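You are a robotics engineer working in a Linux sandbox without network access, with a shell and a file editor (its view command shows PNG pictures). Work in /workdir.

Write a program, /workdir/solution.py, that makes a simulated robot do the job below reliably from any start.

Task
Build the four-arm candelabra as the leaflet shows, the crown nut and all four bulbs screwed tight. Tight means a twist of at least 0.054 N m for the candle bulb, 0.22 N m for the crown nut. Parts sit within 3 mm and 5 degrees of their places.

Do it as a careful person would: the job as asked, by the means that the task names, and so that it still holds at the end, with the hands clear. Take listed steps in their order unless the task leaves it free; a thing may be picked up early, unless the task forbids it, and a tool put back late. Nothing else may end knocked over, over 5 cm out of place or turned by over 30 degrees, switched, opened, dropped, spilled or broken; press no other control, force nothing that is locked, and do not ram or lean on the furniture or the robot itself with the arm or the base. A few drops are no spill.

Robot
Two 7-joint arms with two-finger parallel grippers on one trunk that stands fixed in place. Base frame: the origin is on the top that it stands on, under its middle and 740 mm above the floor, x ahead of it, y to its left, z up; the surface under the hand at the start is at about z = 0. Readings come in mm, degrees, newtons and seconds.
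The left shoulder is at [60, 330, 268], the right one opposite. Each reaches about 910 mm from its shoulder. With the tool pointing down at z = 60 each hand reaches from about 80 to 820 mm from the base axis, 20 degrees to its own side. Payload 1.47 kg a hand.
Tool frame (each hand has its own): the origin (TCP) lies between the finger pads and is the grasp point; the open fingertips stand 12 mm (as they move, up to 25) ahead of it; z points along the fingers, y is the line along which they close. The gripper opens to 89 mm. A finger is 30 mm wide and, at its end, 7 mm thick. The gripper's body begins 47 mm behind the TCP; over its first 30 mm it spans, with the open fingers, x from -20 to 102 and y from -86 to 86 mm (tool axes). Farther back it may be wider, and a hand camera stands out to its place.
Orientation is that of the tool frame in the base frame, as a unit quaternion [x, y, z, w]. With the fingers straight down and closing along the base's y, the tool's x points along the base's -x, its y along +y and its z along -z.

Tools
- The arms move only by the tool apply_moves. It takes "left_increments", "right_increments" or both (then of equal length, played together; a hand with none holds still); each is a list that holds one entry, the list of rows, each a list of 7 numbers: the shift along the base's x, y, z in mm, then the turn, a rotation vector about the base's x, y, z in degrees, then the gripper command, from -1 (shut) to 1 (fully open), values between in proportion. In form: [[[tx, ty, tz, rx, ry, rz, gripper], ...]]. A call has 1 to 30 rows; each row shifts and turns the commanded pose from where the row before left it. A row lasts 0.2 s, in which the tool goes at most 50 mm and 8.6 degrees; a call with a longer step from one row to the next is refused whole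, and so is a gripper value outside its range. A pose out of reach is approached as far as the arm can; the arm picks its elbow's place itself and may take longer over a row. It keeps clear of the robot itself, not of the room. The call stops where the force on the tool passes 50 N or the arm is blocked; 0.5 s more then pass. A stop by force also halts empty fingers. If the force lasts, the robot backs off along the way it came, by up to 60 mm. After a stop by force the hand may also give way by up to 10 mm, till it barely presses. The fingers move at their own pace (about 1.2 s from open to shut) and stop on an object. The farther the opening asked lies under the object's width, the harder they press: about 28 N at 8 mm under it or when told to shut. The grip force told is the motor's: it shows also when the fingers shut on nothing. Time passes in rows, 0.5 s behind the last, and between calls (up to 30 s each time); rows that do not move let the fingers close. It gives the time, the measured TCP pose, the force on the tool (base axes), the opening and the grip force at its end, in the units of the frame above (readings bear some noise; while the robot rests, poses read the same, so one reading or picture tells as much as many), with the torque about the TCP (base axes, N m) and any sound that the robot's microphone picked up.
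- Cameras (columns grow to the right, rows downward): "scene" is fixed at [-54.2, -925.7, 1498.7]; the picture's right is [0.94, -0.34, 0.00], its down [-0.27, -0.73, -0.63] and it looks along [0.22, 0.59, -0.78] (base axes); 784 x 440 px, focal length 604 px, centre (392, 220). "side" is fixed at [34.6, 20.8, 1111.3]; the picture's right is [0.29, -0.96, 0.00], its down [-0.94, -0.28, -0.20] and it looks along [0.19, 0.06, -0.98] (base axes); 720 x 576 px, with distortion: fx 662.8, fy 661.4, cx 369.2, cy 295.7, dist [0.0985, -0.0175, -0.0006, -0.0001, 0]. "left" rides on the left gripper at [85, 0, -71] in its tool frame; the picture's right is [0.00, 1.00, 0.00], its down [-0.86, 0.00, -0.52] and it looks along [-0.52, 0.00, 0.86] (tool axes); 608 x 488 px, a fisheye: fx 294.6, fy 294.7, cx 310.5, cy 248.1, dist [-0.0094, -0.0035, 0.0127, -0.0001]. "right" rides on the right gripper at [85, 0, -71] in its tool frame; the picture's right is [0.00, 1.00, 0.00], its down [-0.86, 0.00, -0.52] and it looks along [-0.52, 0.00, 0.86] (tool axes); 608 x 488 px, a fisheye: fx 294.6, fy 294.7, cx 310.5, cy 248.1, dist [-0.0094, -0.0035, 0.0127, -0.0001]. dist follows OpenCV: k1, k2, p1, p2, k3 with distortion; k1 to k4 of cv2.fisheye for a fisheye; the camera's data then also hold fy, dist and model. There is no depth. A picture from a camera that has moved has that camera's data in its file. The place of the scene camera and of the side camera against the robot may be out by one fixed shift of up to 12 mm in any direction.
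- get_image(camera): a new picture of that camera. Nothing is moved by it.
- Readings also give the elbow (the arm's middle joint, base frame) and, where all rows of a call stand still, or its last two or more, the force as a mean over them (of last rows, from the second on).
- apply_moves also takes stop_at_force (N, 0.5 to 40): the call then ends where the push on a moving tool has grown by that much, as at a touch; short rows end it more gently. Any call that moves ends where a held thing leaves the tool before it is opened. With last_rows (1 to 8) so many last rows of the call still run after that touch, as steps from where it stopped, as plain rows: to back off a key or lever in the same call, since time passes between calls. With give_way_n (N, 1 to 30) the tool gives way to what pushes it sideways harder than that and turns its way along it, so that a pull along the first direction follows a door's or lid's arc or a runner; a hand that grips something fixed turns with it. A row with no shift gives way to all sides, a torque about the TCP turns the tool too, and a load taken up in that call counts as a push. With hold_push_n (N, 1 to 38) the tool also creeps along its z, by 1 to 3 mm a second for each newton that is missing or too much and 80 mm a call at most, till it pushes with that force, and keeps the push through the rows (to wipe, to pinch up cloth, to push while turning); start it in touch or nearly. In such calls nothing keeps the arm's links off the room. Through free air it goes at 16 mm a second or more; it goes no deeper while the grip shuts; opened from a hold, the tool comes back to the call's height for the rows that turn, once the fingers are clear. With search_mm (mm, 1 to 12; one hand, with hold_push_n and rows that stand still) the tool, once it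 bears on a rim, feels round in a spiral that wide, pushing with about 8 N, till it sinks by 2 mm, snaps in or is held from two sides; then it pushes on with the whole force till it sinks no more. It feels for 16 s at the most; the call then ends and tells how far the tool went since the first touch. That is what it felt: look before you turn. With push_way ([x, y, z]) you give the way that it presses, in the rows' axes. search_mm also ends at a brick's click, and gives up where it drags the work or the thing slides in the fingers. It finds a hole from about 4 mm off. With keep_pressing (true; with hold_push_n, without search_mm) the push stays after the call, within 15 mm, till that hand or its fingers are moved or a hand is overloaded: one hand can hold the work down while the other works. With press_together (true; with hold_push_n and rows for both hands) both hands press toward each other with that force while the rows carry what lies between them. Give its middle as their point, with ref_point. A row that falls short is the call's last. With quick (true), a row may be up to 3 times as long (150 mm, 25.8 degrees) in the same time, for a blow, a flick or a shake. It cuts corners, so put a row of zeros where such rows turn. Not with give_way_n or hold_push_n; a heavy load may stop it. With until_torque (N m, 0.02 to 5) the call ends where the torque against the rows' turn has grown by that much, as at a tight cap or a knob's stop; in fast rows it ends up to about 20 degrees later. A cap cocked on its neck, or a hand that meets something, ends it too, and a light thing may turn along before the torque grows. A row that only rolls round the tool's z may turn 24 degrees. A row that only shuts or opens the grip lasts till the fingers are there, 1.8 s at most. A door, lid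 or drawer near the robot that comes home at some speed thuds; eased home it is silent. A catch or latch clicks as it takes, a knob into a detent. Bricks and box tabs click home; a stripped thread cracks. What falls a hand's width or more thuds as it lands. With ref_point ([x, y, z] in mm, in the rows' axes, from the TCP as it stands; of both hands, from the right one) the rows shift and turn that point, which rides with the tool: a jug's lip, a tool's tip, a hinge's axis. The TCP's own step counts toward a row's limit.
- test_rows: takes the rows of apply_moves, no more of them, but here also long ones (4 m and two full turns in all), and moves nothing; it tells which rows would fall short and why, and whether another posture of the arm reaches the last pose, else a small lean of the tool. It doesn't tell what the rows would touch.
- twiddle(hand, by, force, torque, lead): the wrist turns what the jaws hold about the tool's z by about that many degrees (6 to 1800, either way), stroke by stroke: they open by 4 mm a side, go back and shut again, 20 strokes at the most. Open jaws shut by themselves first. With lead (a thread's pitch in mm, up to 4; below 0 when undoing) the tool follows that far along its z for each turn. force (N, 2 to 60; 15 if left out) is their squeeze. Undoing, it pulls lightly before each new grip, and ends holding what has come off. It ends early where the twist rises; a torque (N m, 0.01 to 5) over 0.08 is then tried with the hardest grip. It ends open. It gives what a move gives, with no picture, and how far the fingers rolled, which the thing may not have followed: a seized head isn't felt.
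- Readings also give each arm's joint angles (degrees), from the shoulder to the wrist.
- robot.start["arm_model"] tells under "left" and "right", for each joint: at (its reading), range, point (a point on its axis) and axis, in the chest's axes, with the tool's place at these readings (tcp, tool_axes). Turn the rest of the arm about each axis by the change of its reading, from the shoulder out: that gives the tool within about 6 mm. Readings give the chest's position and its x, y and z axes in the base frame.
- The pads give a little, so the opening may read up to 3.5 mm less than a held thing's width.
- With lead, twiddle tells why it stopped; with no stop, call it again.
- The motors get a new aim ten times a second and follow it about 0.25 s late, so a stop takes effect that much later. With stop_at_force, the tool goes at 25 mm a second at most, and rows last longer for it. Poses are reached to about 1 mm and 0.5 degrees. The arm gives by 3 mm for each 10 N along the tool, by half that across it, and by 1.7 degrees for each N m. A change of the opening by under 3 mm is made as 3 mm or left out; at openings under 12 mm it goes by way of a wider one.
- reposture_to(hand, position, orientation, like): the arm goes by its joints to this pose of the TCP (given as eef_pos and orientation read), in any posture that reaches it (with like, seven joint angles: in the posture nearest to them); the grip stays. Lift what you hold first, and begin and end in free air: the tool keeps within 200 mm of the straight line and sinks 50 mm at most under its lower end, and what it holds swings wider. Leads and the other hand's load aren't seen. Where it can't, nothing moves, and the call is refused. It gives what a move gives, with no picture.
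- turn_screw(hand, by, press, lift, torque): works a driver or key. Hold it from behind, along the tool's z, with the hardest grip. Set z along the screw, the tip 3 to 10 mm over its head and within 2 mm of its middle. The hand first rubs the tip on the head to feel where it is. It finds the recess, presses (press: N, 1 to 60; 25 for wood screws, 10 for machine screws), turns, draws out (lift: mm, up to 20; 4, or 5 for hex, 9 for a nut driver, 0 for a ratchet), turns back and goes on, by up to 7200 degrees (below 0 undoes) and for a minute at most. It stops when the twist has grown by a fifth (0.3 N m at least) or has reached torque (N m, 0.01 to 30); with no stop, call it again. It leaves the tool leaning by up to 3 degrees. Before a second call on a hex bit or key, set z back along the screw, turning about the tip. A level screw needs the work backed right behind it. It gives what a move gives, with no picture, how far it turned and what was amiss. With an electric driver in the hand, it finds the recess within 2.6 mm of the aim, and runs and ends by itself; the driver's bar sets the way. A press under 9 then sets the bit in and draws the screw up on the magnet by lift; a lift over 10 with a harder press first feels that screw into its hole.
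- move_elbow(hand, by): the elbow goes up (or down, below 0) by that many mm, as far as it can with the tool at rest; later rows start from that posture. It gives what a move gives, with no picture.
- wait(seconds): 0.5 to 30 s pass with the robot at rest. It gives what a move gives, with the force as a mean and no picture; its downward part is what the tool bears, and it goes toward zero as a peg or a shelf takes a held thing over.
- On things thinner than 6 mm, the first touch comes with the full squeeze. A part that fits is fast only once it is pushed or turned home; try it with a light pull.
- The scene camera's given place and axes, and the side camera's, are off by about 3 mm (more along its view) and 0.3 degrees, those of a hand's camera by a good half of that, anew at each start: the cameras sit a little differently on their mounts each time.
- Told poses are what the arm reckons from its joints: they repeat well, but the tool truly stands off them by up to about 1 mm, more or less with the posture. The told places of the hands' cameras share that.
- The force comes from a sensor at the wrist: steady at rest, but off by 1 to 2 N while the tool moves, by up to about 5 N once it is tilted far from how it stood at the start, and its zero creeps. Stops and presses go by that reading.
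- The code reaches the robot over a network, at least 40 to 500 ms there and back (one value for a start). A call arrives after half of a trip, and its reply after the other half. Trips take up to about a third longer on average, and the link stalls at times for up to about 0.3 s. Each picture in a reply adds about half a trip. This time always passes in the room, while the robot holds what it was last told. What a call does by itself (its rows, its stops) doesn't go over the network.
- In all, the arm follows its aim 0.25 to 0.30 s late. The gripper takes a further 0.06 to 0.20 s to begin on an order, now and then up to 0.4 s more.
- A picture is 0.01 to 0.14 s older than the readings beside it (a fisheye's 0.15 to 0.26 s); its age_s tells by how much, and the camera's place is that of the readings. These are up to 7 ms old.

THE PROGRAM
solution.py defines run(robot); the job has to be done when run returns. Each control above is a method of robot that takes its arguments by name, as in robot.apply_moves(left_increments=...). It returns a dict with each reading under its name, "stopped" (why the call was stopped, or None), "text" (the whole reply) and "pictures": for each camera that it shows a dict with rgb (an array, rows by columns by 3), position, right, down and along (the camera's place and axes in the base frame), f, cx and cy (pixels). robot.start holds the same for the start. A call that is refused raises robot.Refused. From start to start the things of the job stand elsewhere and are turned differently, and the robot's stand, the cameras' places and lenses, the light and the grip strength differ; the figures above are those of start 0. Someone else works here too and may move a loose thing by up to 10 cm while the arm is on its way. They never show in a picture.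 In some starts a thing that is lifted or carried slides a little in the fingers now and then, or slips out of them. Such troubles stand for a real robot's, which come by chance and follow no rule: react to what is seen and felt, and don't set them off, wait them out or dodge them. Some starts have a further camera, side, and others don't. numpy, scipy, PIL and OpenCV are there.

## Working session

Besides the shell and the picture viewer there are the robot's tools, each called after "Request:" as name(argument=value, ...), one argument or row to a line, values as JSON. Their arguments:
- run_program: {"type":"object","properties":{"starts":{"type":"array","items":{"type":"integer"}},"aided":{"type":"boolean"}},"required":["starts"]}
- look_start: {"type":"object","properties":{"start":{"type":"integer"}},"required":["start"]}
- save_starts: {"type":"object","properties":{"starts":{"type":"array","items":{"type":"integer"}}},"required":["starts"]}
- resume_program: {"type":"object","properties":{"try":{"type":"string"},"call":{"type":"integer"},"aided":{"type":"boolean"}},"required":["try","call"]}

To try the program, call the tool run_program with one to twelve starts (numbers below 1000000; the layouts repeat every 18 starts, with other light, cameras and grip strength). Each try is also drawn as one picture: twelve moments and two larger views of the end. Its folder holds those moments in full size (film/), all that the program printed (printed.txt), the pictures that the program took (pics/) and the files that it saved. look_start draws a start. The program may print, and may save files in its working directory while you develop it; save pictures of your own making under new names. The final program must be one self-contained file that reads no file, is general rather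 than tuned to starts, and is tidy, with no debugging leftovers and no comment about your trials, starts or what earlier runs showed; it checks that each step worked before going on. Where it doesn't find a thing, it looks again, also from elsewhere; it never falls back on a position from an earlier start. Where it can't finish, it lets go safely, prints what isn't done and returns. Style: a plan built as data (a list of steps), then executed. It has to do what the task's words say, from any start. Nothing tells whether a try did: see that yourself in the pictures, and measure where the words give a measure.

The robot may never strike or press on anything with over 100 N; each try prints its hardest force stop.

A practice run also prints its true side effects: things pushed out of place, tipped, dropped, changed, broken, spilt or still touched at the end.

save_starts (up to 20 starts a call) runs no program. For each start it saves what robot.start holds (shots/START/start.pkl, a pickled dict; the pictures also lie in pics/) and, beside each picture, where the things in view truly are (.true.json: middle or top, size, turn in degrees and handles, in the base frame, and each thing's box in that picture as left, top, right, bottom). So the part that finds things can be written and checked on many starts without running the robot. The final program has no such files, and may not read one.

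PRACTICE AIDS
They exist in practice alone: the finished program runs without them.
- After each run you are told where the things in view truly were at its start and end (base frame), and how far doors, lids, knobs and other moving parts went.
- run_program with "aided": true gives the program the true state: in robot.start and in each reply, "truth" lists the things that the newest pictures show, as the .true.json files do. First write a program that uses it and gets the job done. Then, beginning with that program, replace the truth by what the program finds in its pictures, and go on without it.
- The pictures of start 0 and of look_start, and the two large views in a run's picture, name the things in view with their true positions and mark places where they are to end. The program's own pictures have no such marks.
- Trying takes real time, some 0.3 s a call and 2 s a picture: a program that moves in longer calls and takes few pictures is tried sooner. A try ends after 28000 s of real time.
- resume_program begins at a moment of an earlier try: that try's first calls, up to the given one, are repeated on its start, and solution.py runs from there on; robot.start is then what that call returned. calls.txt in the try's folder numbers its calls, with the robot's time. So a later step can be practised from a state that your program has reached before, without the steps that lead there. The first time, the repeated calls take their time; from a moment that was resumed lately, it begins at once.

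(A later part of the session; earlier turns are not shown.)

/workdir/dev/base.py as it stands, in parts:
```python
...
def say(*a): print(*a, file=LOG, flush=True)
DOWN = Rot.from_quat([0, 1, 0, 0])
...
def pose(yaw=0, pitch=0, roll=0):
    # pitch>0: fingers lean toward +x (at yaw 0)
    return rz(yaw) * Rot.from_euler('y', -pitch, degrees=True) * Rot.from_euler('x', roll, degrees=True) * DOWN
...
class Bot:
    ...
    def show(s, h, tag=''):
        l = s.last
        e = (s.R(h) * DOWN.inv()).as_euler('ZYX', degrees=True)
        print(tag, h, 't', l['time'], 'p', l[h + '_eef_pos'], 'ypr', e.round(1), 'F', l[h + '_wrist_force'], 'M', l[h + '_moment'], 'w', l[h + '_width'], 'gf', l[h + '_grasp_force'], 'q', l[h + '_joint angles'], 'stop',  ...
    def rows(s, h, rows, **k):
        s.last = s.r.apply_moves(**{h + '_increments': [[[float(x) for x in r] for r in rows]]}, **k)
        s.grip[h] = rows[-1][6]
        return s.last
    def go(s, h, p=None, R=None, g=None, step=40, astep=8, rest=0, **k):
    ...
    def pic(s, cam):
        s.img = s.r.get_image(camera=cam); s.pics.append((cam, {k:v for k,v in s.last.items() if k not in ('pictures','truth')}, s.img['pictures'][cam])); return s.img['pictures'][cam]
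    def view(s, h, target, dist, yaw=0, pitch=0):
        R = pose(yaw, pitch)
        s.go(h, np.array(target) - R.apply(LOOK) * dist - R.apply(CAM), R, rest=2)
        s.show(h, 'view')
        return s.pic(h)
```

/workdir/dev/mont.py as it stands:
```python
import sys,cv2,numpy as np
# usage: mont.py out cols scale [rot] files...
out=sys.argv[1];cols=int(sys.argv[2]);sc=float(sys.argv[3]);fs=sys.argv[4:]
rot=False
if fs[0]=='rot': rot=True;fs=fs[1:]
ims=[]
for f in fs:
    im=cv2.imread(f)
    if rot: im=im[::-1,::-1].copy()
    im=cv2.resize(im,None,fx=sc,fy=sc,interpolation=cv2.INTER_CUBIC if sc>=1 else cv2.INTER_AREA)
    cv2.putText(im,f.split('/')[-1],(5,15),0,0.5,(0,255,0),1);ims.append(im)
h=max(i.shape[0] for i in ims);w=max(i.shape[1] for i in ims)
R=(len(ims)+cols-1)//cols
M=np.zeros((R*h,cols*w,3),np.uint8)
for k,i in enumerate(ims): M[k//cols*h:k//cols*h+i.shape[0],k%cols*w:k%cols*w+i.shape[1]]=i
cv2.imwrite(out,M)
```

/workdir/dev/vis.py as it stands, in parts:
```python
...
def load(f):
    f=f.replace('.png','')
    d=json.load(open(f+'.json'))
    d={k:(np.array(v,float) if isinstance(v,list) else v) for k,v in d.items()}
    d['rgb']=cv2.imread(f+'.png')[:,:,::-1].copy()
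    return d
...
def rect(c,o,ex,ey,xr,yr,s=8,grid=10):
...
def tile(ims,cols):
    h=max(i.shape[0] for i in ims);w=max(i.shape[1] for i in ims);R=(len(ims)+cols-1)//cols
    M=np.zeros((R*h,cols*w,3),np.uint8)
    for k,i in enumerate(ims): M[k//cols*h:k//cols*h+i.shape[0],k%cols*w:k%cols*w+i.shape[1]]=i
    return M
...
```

```bash
cd /workdir; cut -c1-250 runs/006_start0/log.txt | sed 's/ q \[\(.*\), \([-0-9.]*\)\] stop/ j7 \2/; s/left //' | grep -vE "^(lift|above)"; ls runs/006_start0/pics/*.png | tail -n +5 | head -12; P=$(ls runs/006_start0/pics/*.png | tail -n +5 | head -9); python3 dev/mont.py v/a.png 3 1.1 rot $P
```

```text
down t 10.3 p [411.4, 310.9, 63.0] ypr [-11.   2.   0.] F [0.0, 0.4, 0.1] M [-0.07, -0.01, 0.0] w 36.0 gf 0.1 j7 -146.0 None
shut t 13.3 p [411.5, 310.7, 63.1] ypr [-11.   2.   0.] F [0.3, -0.8, 0.0] M [-0.07, 0.01, -0.01] w 14.0 gf 28.6 j7 -146.0 None
over t 19.6 p [300.2, 71.3, 210.2] ypr [17.7  0.2 -0.1] F [0.2, 0.5, -1.1] M [-0.07, -0.01, 0.0] w 14.0 gf 27.9 j7 -98.8 None
over t 21.3 p [300.2, 70.9, 140.3] ypr [17.7 -0.2 -0. ] F [-0.3, 0.5, -0.9] M [-0.07, -0.1, 0.0] w 14.0 gf 28.0 j7 -99.3 None
view right t 24.7 p [273.8, 13.7, 157.6] ypr [ 50.1 -44.9   0. ] F [1.8, -4.5, 0.5] M [0.3, 0.01, 0.22] w 88.8 gf 0.1 j7 -149.4 None
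insert t 29.4 p [300.6, 70.5, 131.0] ypr [17.7 -0.2 -0. ] F [0.0, 0.8, 0.8] M [-0.06, -0.02, 0.0] w 14.0 gf 28.1 j7 -99.9 stopped in row 6 (left hand): the force on the tool changed by as much as was
search t 46.9 p [302.2, 68.1, 130.9] ypr [19.6 -0.2 -0.2] F [1.2, 2.2, 5.9] M [0.07, -0.18, 0.01] w 14.0 gf 28.2 j7 -99.5 None
chest axes: [[1.0, 0.0, 0.0001], [0.0, 1.0, 0.0], [-0.0001, 0.0, 1.0]]
open t 48.9 p [302.0, 68.1, 130.9] ypr [19.6 -0.3 -0.1] F [0.1, 0.0, 0.1] M [-0.01, 0.02, -0.01] w 26.5 gf 0.0 j7 -99.4 None
up t 50.6 p [300.4, 69.0, 227.9] ypr [20.  0.  0.] F [-0.4, -0.1, 0.1] M [0.0, -0.06, -0.01] w 26.5 gf 0.1 j7 -97.3 None
down t 60.0 p [423.7, 369.6, 63.5] ypr [-10.8   2.1  -0.2] F [-0.1, -0.1, -0.1] M [0.02, -0.02, 0.0] w 36.4 gf 0.1 j7 -153.6 None
shut t 62.8 p [423.7, 369.5, 63.5] ypr [-10.8   2.   -0.3] F [0.0, -0.4, 0.2] M [-0.02, -0.03, -0.02] w 14.0 gf 28.2 j7 -153.7 None
over t 70.7 p [336.1, 53.7, 209.4] ypr [107.5   0.2   0. ] F [0.0, 0.4, -1.1] M [-0.02, 0.03, 0.0] w 14.0 gf 27.8 j7 -21.8 None
over t 72.4 p [336.2, 52.5, 140.0] ypr [ 1.08e+02  1.00e-01 -2.00e-01] F [0.1, 0.1, -1.1] M [0.02, 0.03, 0.0] w 14.0 gf 28.1 j7 -23.1 None
insert t 74.5 p [336.2, 51.9, 131.6] ypr [ 1.078e+02  1.000e-01 -2.000e-01] F [0.1, -0.3, 0.3] M [0.05, 0.01, 0.0] w 14.0 gf 28.2 j7 -23.5 stopped in row 6 (left hand): the force on the tool changed by
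search t 79.0 p [336.2, 49.9, 123.2] ypr [107.8   0.6  -0.7] F [0.5, -0.2, 0.9] M [-0.02, -0.03, 0.01] w 14.0 gf 28.0 j7 -23.4 stopped in row 3 (left hand): it sank and bears again, or is held from two
stopped in row 3 (hand): it sank and bears again, or is held from two sides; the commanded pose is now the measured one
open t 80.3 p [336.2, 49.9, 123.2] ypr [107.8   0.6  -0.7] F [-0.3, -0.3, 0.2] M [0.03, -0.05, 0.0] w 26.5 gf 0.1 j7 -23.4 None
up t 82.0 p [336.5, 50.1, 223.5] ypr [107.8   0.6  -0.7] F [-0.1, 0.1, -0.5] M [-0.01, -0.02, -0.01] w 26.5 gf 0.0 j7 -21.3 None
down t 92.7 p [434.8, 427.9, 63.2] ypr [-11.1   2.   -0.1] F [-0.4, -0.1, 0.4] M [0.01, -0.06, 0.0] w 36.4 gf 0.1 j7 -162.8 None
shut t 95.5 p [434.8, 428.0, 63.2] ypr [-11.1   2.   -0.1] F [-0.3, 0.4, 0.6] M [0.03, -0.1, 0.0] w 14.0 gf 27.9 j7 -162.8 None
over t 106.5 p [354.8, 88.4, 210.2] ypr [-162.5   -0.2   -0.3] F [-0.2, 0.3, -1.2] M [-0.07, 0.02, 0.0] w 14.0 gf 27.8 j7 58.2 None
over t 108.2 p [355.2, 88.6, 140.2] ypr [-1.619e+02  1.000e-01  0.000e+00] F [-0.3, 0.4, -1.2] M [-0.08, -0.01, 0.0] w 14.0 gf 27.4 j7 58.3 None
insert t 110.1 p [356.2, 88.0, 131.2] ypr [-1.619e+02  1.000e-01  0.000e+00] F [-0.3, 0.5, 0.1] M [-0.08, 0.0, 0.0] w 14.0 gf 27.7 j7 58.2 stopped in row 6 (left hand): the force on the tool changed by 
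search t 115.8 p [357.9, 89.8, 123.3] ypr [-162.2    0.2    0.5] F [0.2, -0.2, 0.6] M [-0.03, -0.07, 0.01] w 14.0 gf 28.1 j7 57.1 stopped in row 3 (left hand): it sank and bears again, or is held from t
stopped in row 3 (hand): it sank and bears again, or is held from two sides; the commanded pose is now the measured one
open t 117.3 p [357.9, 89.8, 123.3] ypr [-162.2    0.2    0.5] F [-0.2, -0.1, 0.2] M [0.0, -0.03, 0.0] w 26.5 gf 0.2 j7 57.1 None
up t 119.0 p [357.3, 89.9, 223.0] ypr [-162.2    0.2    0.5] F [-0.1, 0.2, 0.2] M [-0.04, -0.01, -0.01] w 26.5 gf 0.1 j7 57.5 None
down t 132.8 p [445.6, 486.2, 63.4] ypr [-11.4   2.3   0.2] F [-0.6, -0.1, 0.2] M [0.01, -0.1, 0.0] w 36.4 gf 0.1 j7 -168.5 None
shut t 135.8 p [445.6, 486.3, 63.4] ypr [-11.4   2.3   0.2] F [0.1, 0.4, -0.1] M [0.02, -0.03, 0.01] w 14.0 gf 28.2 j7 -168.5 None
over t 149.3 p [318.0, 108.0, 209.6] ypr [-72.3   0.   -0.2] F [-0.3, -0.1, -0.7] M [-0.04, -0.06, 0.0] w 14.0 gf 27.9 j7 143.8 None
over t 151.0 p [319.3, 108.2, 139.5] ypr [-72.3   0.   -0.2] F [-0.2, -0.2, -1.0] M [-0.01, -0.05, -0.01] w 14.0 gf 27.9 j7 143.9 None
insert t 152.9 p [320.2, 106.9, 131.4] ypr [-72.3   0.   -0.2] F [-0.2, 0.3, 0.6] M [-0.06, -0.05, 0.0] w 14.0 gf 27.6 j7 144.1 stopped in row 5 (left hand): the force on the tool changed by as much as 
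search t 170.5 p [318.9, 107.8, 130.4] ypr [-73.3  -0.3  -0. ] F [-1.9, -0.3, 7.8] M [-0.18, -0.02, -0.02] w 14.0 gf 27.8 j7 142.6 None
chest axes: [[1.0, 0.0, 0.0001], [0.0, 1.0, 0.0], [-0.0001, 0.0, 1.0]]
open t 172.2 p [318.8, 108.0, 130.3] ypr [-73.3  -0.4   0. ] F [-0.2, 0.1, 0.1] M [-0.02, -0.04, 0.0] w 26.5 gf 0.0 j7 142.6 None
up t 173.9 p [317.7, 109.9, 226.1] ypr [-72.8   0.1   0.1] F [-0.6, 0.5, -0.1] M [-0.08, -0.09, 0.0] w 26.5 gf 0.1 j7 142.1 None
view right t 184.1 p [224.8, 20.8, 205.8] ypr [ 29.8 -30.    0.2] F [0.4, -0.7, -0.7] M [0.14, 0.0, 0.07] w 88.8 gf 0.0 j7 -121.9 None
runs/006_start0/pics/003_left.png
runs/006_start0/pics/006_left.png
runs/006_start0/pics/009_left.png
runs/006_start0/pics/013_left.png
runs/006_start0/pics/015_left.png
runs/006_start0/pics/017_left.png
runs/006_start0/pics/020_right.png
runs/006_start0/pics/023_left.png
runs/006_start0/pics/026_left.png
runs/006_start0/pics/029_left.png
runs/006_start0/pics/032_left.png
runs/006_start0/pics/035_left.png
```

View /workdir/v/a.png

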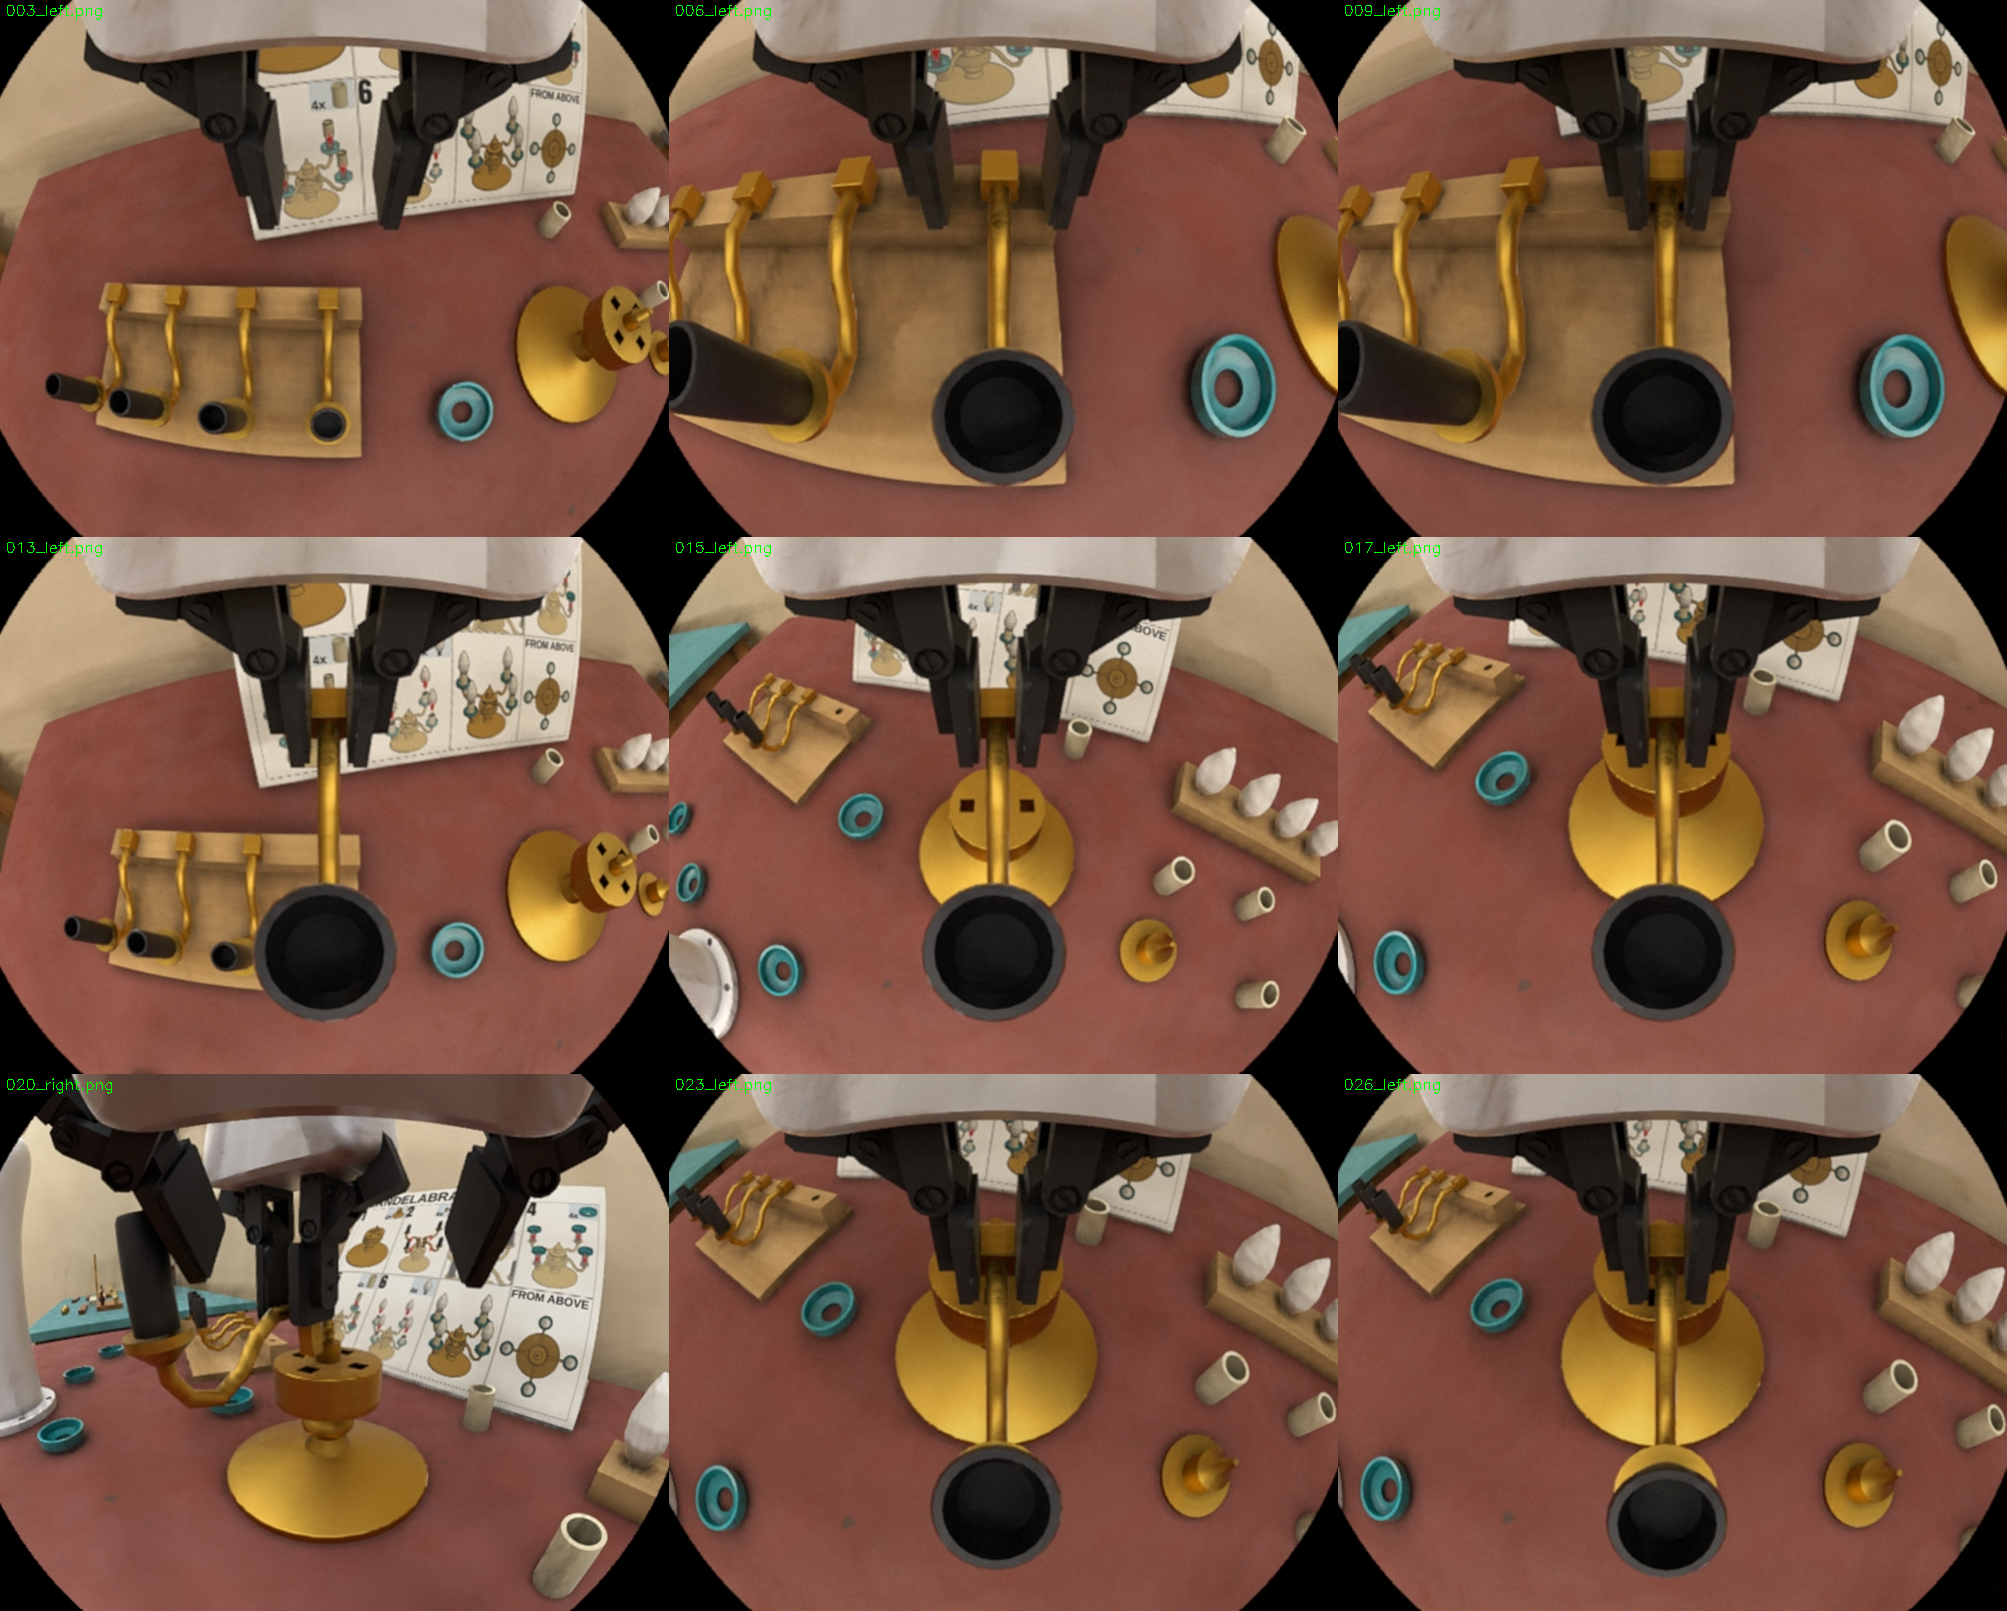

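```bash
cd /workdir; cat > dev/t5.py <<'E'
import sys;sys.path.insert(0,'dev')
from vis import *
import glob
D='runs/006_start0/pics/'
c=load(D+'020_right');c['rgb']=(255*(c['rgb']/255.)**.7).astype(np.uint8)
t=np.radians(17.7)
a=rect(c,[327.6-21*np.cos(t),79.7-21*np.sin(t),0],[np.cos(t),np.sin(t),0],[0,0,1],(-110,40),(55,185),7)
c=load(sorted(glob.glob(D+'*right.png'))[-1])
b=cv2.resize(c['rgb'][::-1,::-1,::-1][130:360,190:450],None,fx=4,fy=4,interpolation=cv2.INTER_CUBIC)
cv2.imwrite('v/a.png',tile([a,b],2))
E
python3 dev/t5.py
```

```text
(no output)
```

View /workdir/v/a.png

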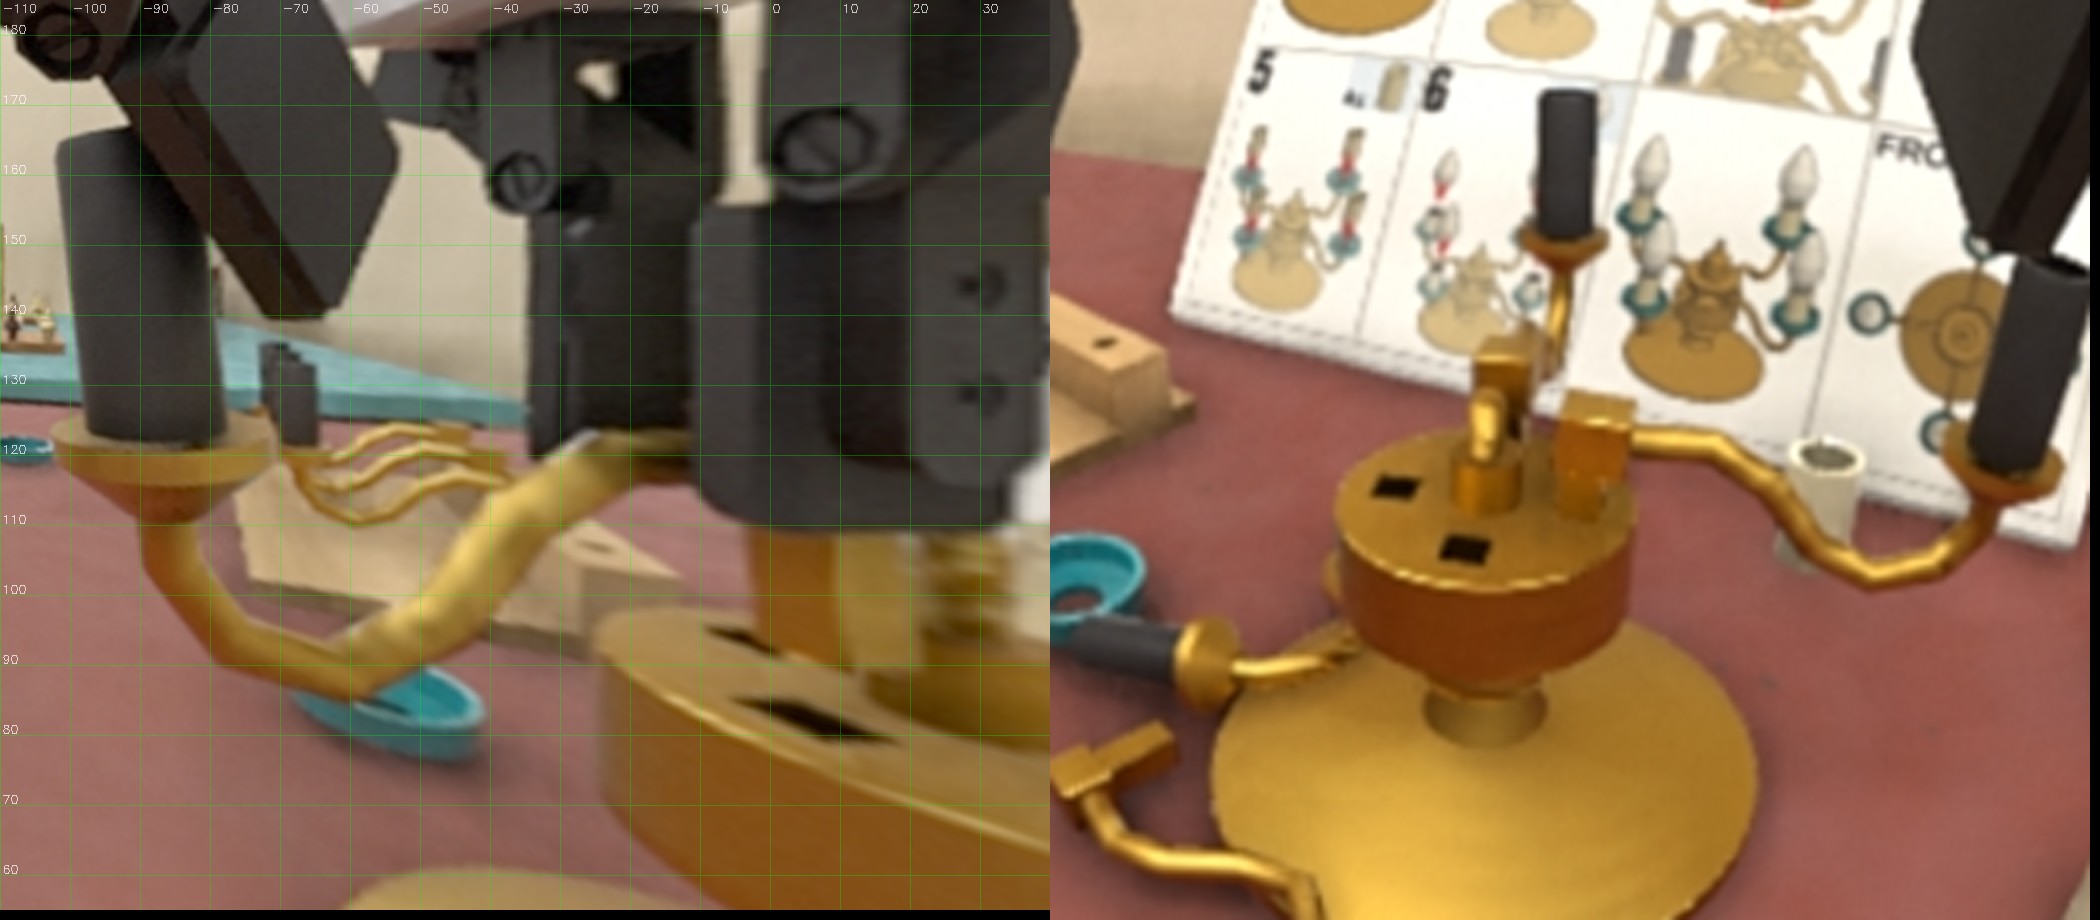

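```bash
cd /workdir && cat dev/base.py > solution.py; cat >> solution.py <<'E'

def run(robot):
    b = Bot(robot); h='left'
    def G(w): return w/44.5-1
    def u(a): return np.array([np.cos(np.radians(a)),np.sin(np.radians(a)),0])
    Z=np.array([0,0,1.])
    b.go('right', [330, -300, 330])
    b.go(h,[330,100,200],pose(60))
    rng=np.random.default_rng(0)
    def R(*v,n=1): return [[x/n for x in v]+[0,0,0,1]]*n
    pats={'fastz':R(0,0,10)+R(0,0,-10),
          'slowz':R(0,0,6)+R(0,0,-6,n=6),
          'vslowz':R(0,0,4)+R(0,0,-4,n=14),
          'diag':R(4,4,6)+R(-4,-4,-6,n=6),
          'dither':R(3,3,3)+R(-5,-5,-5)+R(3.3,3.3,3.3)+R(-2.1,-2.1,-2.1)+R(1.2,1.2,1.2)+R(-.4,-.4,-.4)}
    for name,pat in pats.items():
        out=[];off=np.zeros(3)
        for i in range(8):
            o=rng.uniform(-1,1,3)*(i>3); 
            b.rows(h,R(*(o-off))+pat); off=o
            out.append(b.p(h)-off-[330,100,200])
        b.rows(h,R(*(-off)))
        say(name);say(np.array(out).T.round(1))
    out=[];cum=np.zeros(3)
    for d,n in (((0,0,-.25),16),((.25,0,0),12),((0,.25,0),12)):
        out=[]
        for i in range(n):
            b.rows(h,R(*d));cum+=d;out.append(b.p(h)-cum-[330,100,200])
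        say('ramp',d);say(np.array(out).T.round(1))
    S=np.array([327.6,79.7,0])
    for (x,y),a in (((373,318),-72.4+270),((385,377),-72.4),((396,435),-72.4+90),((408,494),-72.4+180)):
        blk=np.array([x,y,0])-47.5*u(169)+[.5,.3,0]
        p=blk+8.7*u(169)
        R=pose(-11,2)
        cur=(b.R(h)*DOWN.inv()).as_euler('ZYX',degrees=True)[0]
        if cur>170 or cur<-60: b.go(h,None,pose(120))
        b.go(h,p+Z*190,R,g=G(36),rest=2); b.show(h,'above'); b.pic(h)
        b.go(h,p+Z*62,R,stop_at_force=5,rest=2); b.show(h,'down'); b.pic(h)
        b.rows(h,[[0]*6+[-1]]); b.rows(h,[[0]*6+[-1]]*2); b.show(h,'shut'); b.pic(h)
        b.go(h,p+Z*100+1.3*u(169),R,step=8); b.show(h,'lift')
        b.go(h,p+Z*210,R,rest=2); b.show(h,'lift'); b.pic(h)
        yaw=(a+180+30)%360-30
        if yaw>120: b.go(h,None,pose(120))
        q=S+29*u(a)
        b.go(h,q+Z*190+25*u(a+90)-20*u(a),pose(yaw),rest=2); b.show(h,'over'); b.pic(h)
        b.go(h,q+Z*145,pose(yaw),rest=2)
        b.go(h,q+Z*133,pose(yaw),step=2,rest=2); b.show(h,'over'); b.pic(h)
        b.go(h,q+Z*125,pose(yaw),stop_at_force=2.5,step=.8); b.show(h,'insert'); b.pic(h)
        if b.last['stopped']:
            b.rows(h,[[0]*6+[-1]]*3,hold_push_n=8,search_mm=2); b.show(h,'search'); say([l for l in b.last['text'].split('\n') if 'touch' in l or 'went' in l]); b.pic(h)
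        for k in range(4):
            if b.p(h)[2]<111: break
            b.rows(h,[[0]*6+[-1]]*6,hold_push_n=6,give_way_n=2); b.show(h,'push')
        b.pic(h)
        b.rows(h,[[0]*6+[G(26)]]); b.show(h,'open')
        b.go(h,b.p(h)+Z*100,rest=2); b.show(h,'up'); b.pic(h)
    b.go(h,None,pose(120))
    b.go(h,[330,350,300],pose(60))
    b.view('right',S+[0,0,100],260,yaw=30,pitch=30)
    pickle.dump(b.pics,open('pics.pkl','wb'))
E
```

```text
(no output)
```

Request:
run_program(
  starts=[0],
  aided=true,
)

```text
start 0: the program ran to its end; ended at 324 s after 186 calls; force stops 0; side effects: none; picture: runs/007_start0/film.png
truly, at the start (base frame, mm): candelabra stand middle [327.0, 80.0, 55.0], turned -72.0 degrees; candelabra arm middle [408.0, 494.0, 54.0], turned 169.0 degrees; enamel drip cup middle [209.0, 514.0, 7.0], turned -101.0 degrees; candle sleeve middle [470.0, 32.0, 19.0], turned -80.0 degrees; candelabra arm middle [396.0, 435.0, 54.0], turned 169.0 degrees; enamel drip cup middle [153.0, 408.0, 7.0], turned -115.0 degrees; candle sleeve middle [340.0, -88.0, 19.0], turned -114.0 degrees; candelabra arm middle [385.0, 377.0, 54.0], turned 169.0 degrees; enamel drip cup middle [140.0, 229.0, 7.0], turned -115.0 degrees; candle sleeve middle [331.0, -194.0, 19.0], turned -91.0 degrees; candelabra arm middle [373.0, 318.0, 54.0], turned 169.0 degrees; enamel drip cup middle [315.0, 218.0, 7.0], turned -85.0 degrees; candle sleeve middle [239.0, -206.0, 19.0], turned -80.0 degrees; candle bulb middle [448.0, -119.0, 51.0], turned 79.0 degrees; candle bulb middle [437.0, -178.0, 51.0], turned 79.0 degrees; candle bulb middle [426.0, -237.0, 51.0], turned 79.0 degrees
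truly, at the end (base frame, mm): candelabra stand middle [327.0, 80.0, 55.0], turned -72.0 degrees; candelabra arm middle [306.0, 145.0, 103.0], turned 108.0 degrees; enamel drip cup middle [209.0, 514.0, 7.0], turned -101.0 degrees; candle sleeve middle [470.0, 32.0, 19.0], turned -80.0 degrees; candelabra arm middle [393.0, 100.0, 103.0], turned 18.0 degrees; enamel drip cup middle [153.0, 408.0, 7.0], turned -115.0 degrees; candle sleeve middle [340.0, -88.0, 19.0], turned -114.0 degrees; candelabra arm middle [348.0, 14.0, 103.0], turned -72.0 degrees; enamel drip cup middle [140.0, 229.0, 7.0], turned -115.0 degrees; candle sleeve middle [331.0, -194.0, 19.0], turned -91.0 degrees; candelabra arm middle [261.0, 59.0, 103.0], turned -162.0 degrees; enamel drip cup middle [315.0, 218.0, 7.0], turned -85.0 degrees; candle sleeve middle [239.0, -206.0, 19.0], turned -80.0 degrees; candle bulb middle [448.0, -119.0, 51.0], turned 79.0 degrees; candle bulb middle [437.0, -178.0, 51.0], turned 79.0 degrees; candle bulb middle [426.0, -237.0, 51.0], turned 79.0 degrees
```

```bash
cd /workdir; cut -c1-250 runs/007_start0/log.txt | sed 's/ q \[\(.*\), \([-0-9.]*\)\] stop/ j7 \2/; s/left //' | grep -vE "^(lift|above|down|up|open|view)" | cut -c1-190; tail -1 runs/007_start0/calls.txt; grep -n "" runs/007_start0/calls.txt | tail -6
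```

```text
fastz
[[-0.4 -0.4 -0.8 -0.1 -0.6 -0.3 -0.8 -1.1]
 [-0.2 -0.2 -0.3 -0.4  0.  -0.  -0.  -0.4]
 [ 0.7  0.5  0.9  0.7  0.4  0.4  0.4  0.4]]
slowz
[[-0.9 -0.7 -1.  -0.5 -0.7 -0.4 -0.8 -0.8]
 [-0.3 -0.5 -0.3  0.  -0.6 -0.   0.  -0.3]
 [ 0.8  0.5 -0.1 -0.3 -0.4  0.2 -0.2  0.4]]
vslowz
[[-0.7 -0.6 -0.7 -0.6 -0.9 -0.3 -0.4 -0.6]
 [-0.3 -0.3 -0.1 -0.1 -0.4 -0.6  0.   0. ]
 [ 0.4  0.5  0.  -0.2 -0.2 -0.8 -1.3 -1.2]]
diag
[[-0.8 -0.7 -1.1 -1.4 -1.6 -1.6 -1.8 -2.7]
 [-0.1 -0.2 -0.6 -0.9 -1.  -1.7 -1.4 -1.6]
 [-1.8 -1.1 -1.3 -1.4 -1.5 -1.4 -0.9 -0.7]]
dither
[[-2.1 -1.9 -1.7 -2.  -1.9 -2.  -1.7 -1.5]
 [-1.7 -1.8 -1.6 -2.  -1.7 -1.6 -1.5 -1.5]
 [-1.  -0.9 -0.5 -0.8 -1.3 -1.2 -1.4 -0.9]]
ramp (0, 0, -0.25)
[[-2.2 -2.2 -2.2 -2.2 -2.2 -2.2 -2.2 -2.3 -2.3 -2.3 -2.3 -2.3 -2.  -2.
  -2.  -2. ]
 [-2.1 -2.1 -2.3 -2.3 -2.3 -2.3 -2.3 -2.  -2.  -2.  -2.  -2.  -2.2 -2.2
  -2.2 -2.2]
 [-0.7 -0.4 -1.4 -1.1 -0.8 -0.6 -0.3 -1.1 -0.8 -0.6 -0.3 -0.1 -0.7 -0.4
  -0.2  0.1]]
ramp (0.25, 0, 0)
[[-2.2 -2.5 -2.8 -1.7 -2.1 -2.3 -2.6 -2.8 -2.4 -2.6 -2.9 -3.1]
 [-2.2 -2.2 -2.2 -1.7 -1.7 -1.7 -1.7 -1.7 -2.  -1.9 -1.9 -1.9]
 [ 0.1  0.1  0.1  0.1  0.1  0.1  0.   0.1 -0.1 -0.1 -0.1 -0.1]]
ramp (0, 0.25, 0)
[[-3.1 -2.5 -2.7 -2.6 -2.6 -2.6 -2.6 -2.3 -2.3 -2.3 -2.3 -2.3]
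 [-2.2 -1.4 -1.7 -1.9 -2.2 -2.4 -2.7 -2.  -2.3 -2.6 -2.8 -3.1]
 [-0.1  0.1  0.   0.   0.   0.   0.  -0.4 -0.3 -0.3 -0.3 -0.3]]
shut t 152.2 p [411.1, 310.5, 62.1] ypr [-10.7  -2.1  -0. ] F [0.0, -1.1, 0.0] M [0.05, -0.07, -0.04] w 14.0 gf 28.1 j7 -146.7 None
over t 158.6 p [327.1, 52.7, 189.1] ypr [17.5 -0.2 -0. ] F [-0.5, -0.3, -1.0] M [0.04, -0.11, 0.0] w 14.0 gf 28.1 j7 -104.0 None
over t 162.8 p [300.3, 70.9, 132.8] ypr [17.4  0.3  0.2] F [-0.2, -0.1, -0.9] M [0.02, -0.07, 0.0] w 14.0 gf 27.5 j7 -101.6 None
insert t 165.1 p [299.5, 70.7, 128.3] ypr [17.4 -0.2 -0. ] F [-1.0, 0.2, 0.0] M [-0.02, -0.09, 0.01] w 14.0 gf 28.5 j7 -101.1 stopped in row 7 (left hand): the force on the tool changed by a
search t 173.1 p [298.5, 70.8, 110.3] ypr [18.4 -0.9 -0.7] F [-1.0, -0.3, 1.0] M [0.04, -0.11, -0.01] w 14.0 gf 27.4 j7 -100.4 stopped in row 3 (left hand): it sank and bears again, or is he
['the tool went since the first touch: [-0.9, 0.2, 0.0]']
shut t 188.8 p [423.0, 369.2, 62.1] ypr [-11.1  -1.6   0.2] F [-0.3, 0.2, 0.3] M [-0.06, -0.07, -0.03] w 14.0 gf 27.8 j7 -152.8 None
over t 196.7 p [354.2, 78.9, 189.9] ypr [ 1.076e+02 -1.000e-01  2.000e-01] F [0.0, 0.5, -0.7] M [-0.02, 0.01, 0.0] w 14.0 gf 28.2 j7 -25.4 None
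over t 200.8 p [336.4, 52.0, 132.9] ypr [ 1.076e+02  1.000e-01 -2.000e-01] F [-0.3, 0.2, -0.6] M [0.02, -0.03, 0.0] w 14.0 gf 27.7 j7 -23.5 None
insert t 203.7 p [336.6, 51.6, 125.8] ypr [ 1.076e+02 -2.000e-01  1.000e-01] F [-0.2, -0.5, -1.0] M [0.01, -0.05, 0.01] w 14.0 gf 27.6 j7 -24.3 None
push t 205.8 p [336.4, 51.8, 111.8] ypr [107.6  -0.    0.3] F [-1.2, -2.1, -0.1] M [-0.07, 0.01, 0.03] w 14.0 gf 27.9 j7 -25.3 None
push t 207.7 p [336.5, 51.5, 110.2] ypr [ 1.077e+02 -1.000e-01  2.000e-01] F [-0.1, 0.5, 4.1] M [0.04, 0.01, 0.02] w 14.0 gf 28.0 j7 -25.2 None
shut t 224.7 p [434.2, 427.0, 62.2] ypr [-11.   -2.1   0.2] F [-0.2, 2.2, -0.1] M [-0.01, -0.14, -0.01] w 14.0 gf 27.6 j7 -160.9 None
over t 235.8 p [328.1, 107.2, 189.9] ypr [-1.625e+02  1.000e-01  2.000e-01] F [0.0, 0.2, -1.0] M [-0.05, 0.04, 0.0] w 14.0 gf 28.2 j7 58.5 None
over t 239.8 p [354.7, 87.7, 133.2] ypr [-1.625e+02  2.000e-01  1.000e-01] F [0.0, 0.3, -1.3] M [-0.07, 0.04, 0.0] w 14.0 gf 27.8 j7 57.5 None
insert t 243.0 p [355.1, 88.3, 126.5] ypr [-1.625e+02 -1.000e-01 -4.000e-01] F [0.2, -0.4, -0.4] M [-0.05, 0.03, 0.01] w 14.0 gf 27.5 j7 57.7 stopped in row 11 (left hand): the force on the 
search t 261.5 p [355.4, 87.8, 110.1] ypr [-163.6    0.    -0.2] F [0.4, 2.6, 4.2] M [-0.08, 0.01, 0.02] w 14.0 gf 27.7 j7 56.3 None
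['the tool went since the first touch: [0.1, -0.2, -0.1]']
shut t 282.1 p [446.6, 486.6, 61.4] ypr [-11.4  -1.9  -0.3] F [-0.6, -1.5, 0.3] M [0.01, -0.05, 0.0] w 14.0 gf 28.1 j7 -168.7 None
over t 295.3 p [299.6, 81.6, 189.4] ypr [-72.6  -0.3  -0. ] F [0.2, 0.6, -0.7] M [-0.14, 0.02, 0.0] w 14.0 gf 27.4 j7 147.6 None
over t 299.3 p [318.8, 107.8, 132.8] ypr [-72.6  -0.    0.3] F [-0.2, 0.1, -0.7] M [-0.06, -0.05, 0.01] w 14.0 gf 28.2 j7 144.1 None
insert t 302.0 p [318.9, 107.1, 127.5] ypr [-72.2   0.2  -0.1] F [-0.1, 0.2, -1.2] M [-0.17, 0.0, 0.0] w 14.0 gf 27.9 j7 144.4 stopped in row 9 (left hand): the force on the tool changed by 
search t 309.8 p [318.1, 107.3, 109.7] ypr [-72.3  -0.5   0.5] F [-0.5, 0.8, 0.4] M [-0.08, -0.07, -0.01] w 14.0 gf 27.9 j7 144.6 stopped in row 3 (left hand): it sank and bears again, or is
['the tool went since the first touch: [-0.8, 0.1, 0.1]']
186 323.7 s get_image
181:181 313.2 s apply_moves
182:182 313.4 s get_image
183:183 318.3 s apply_moves
184:184 320.7 s apply_moves
185:185 323.6 s apply_moves
186:186 323.7 s get_image
```

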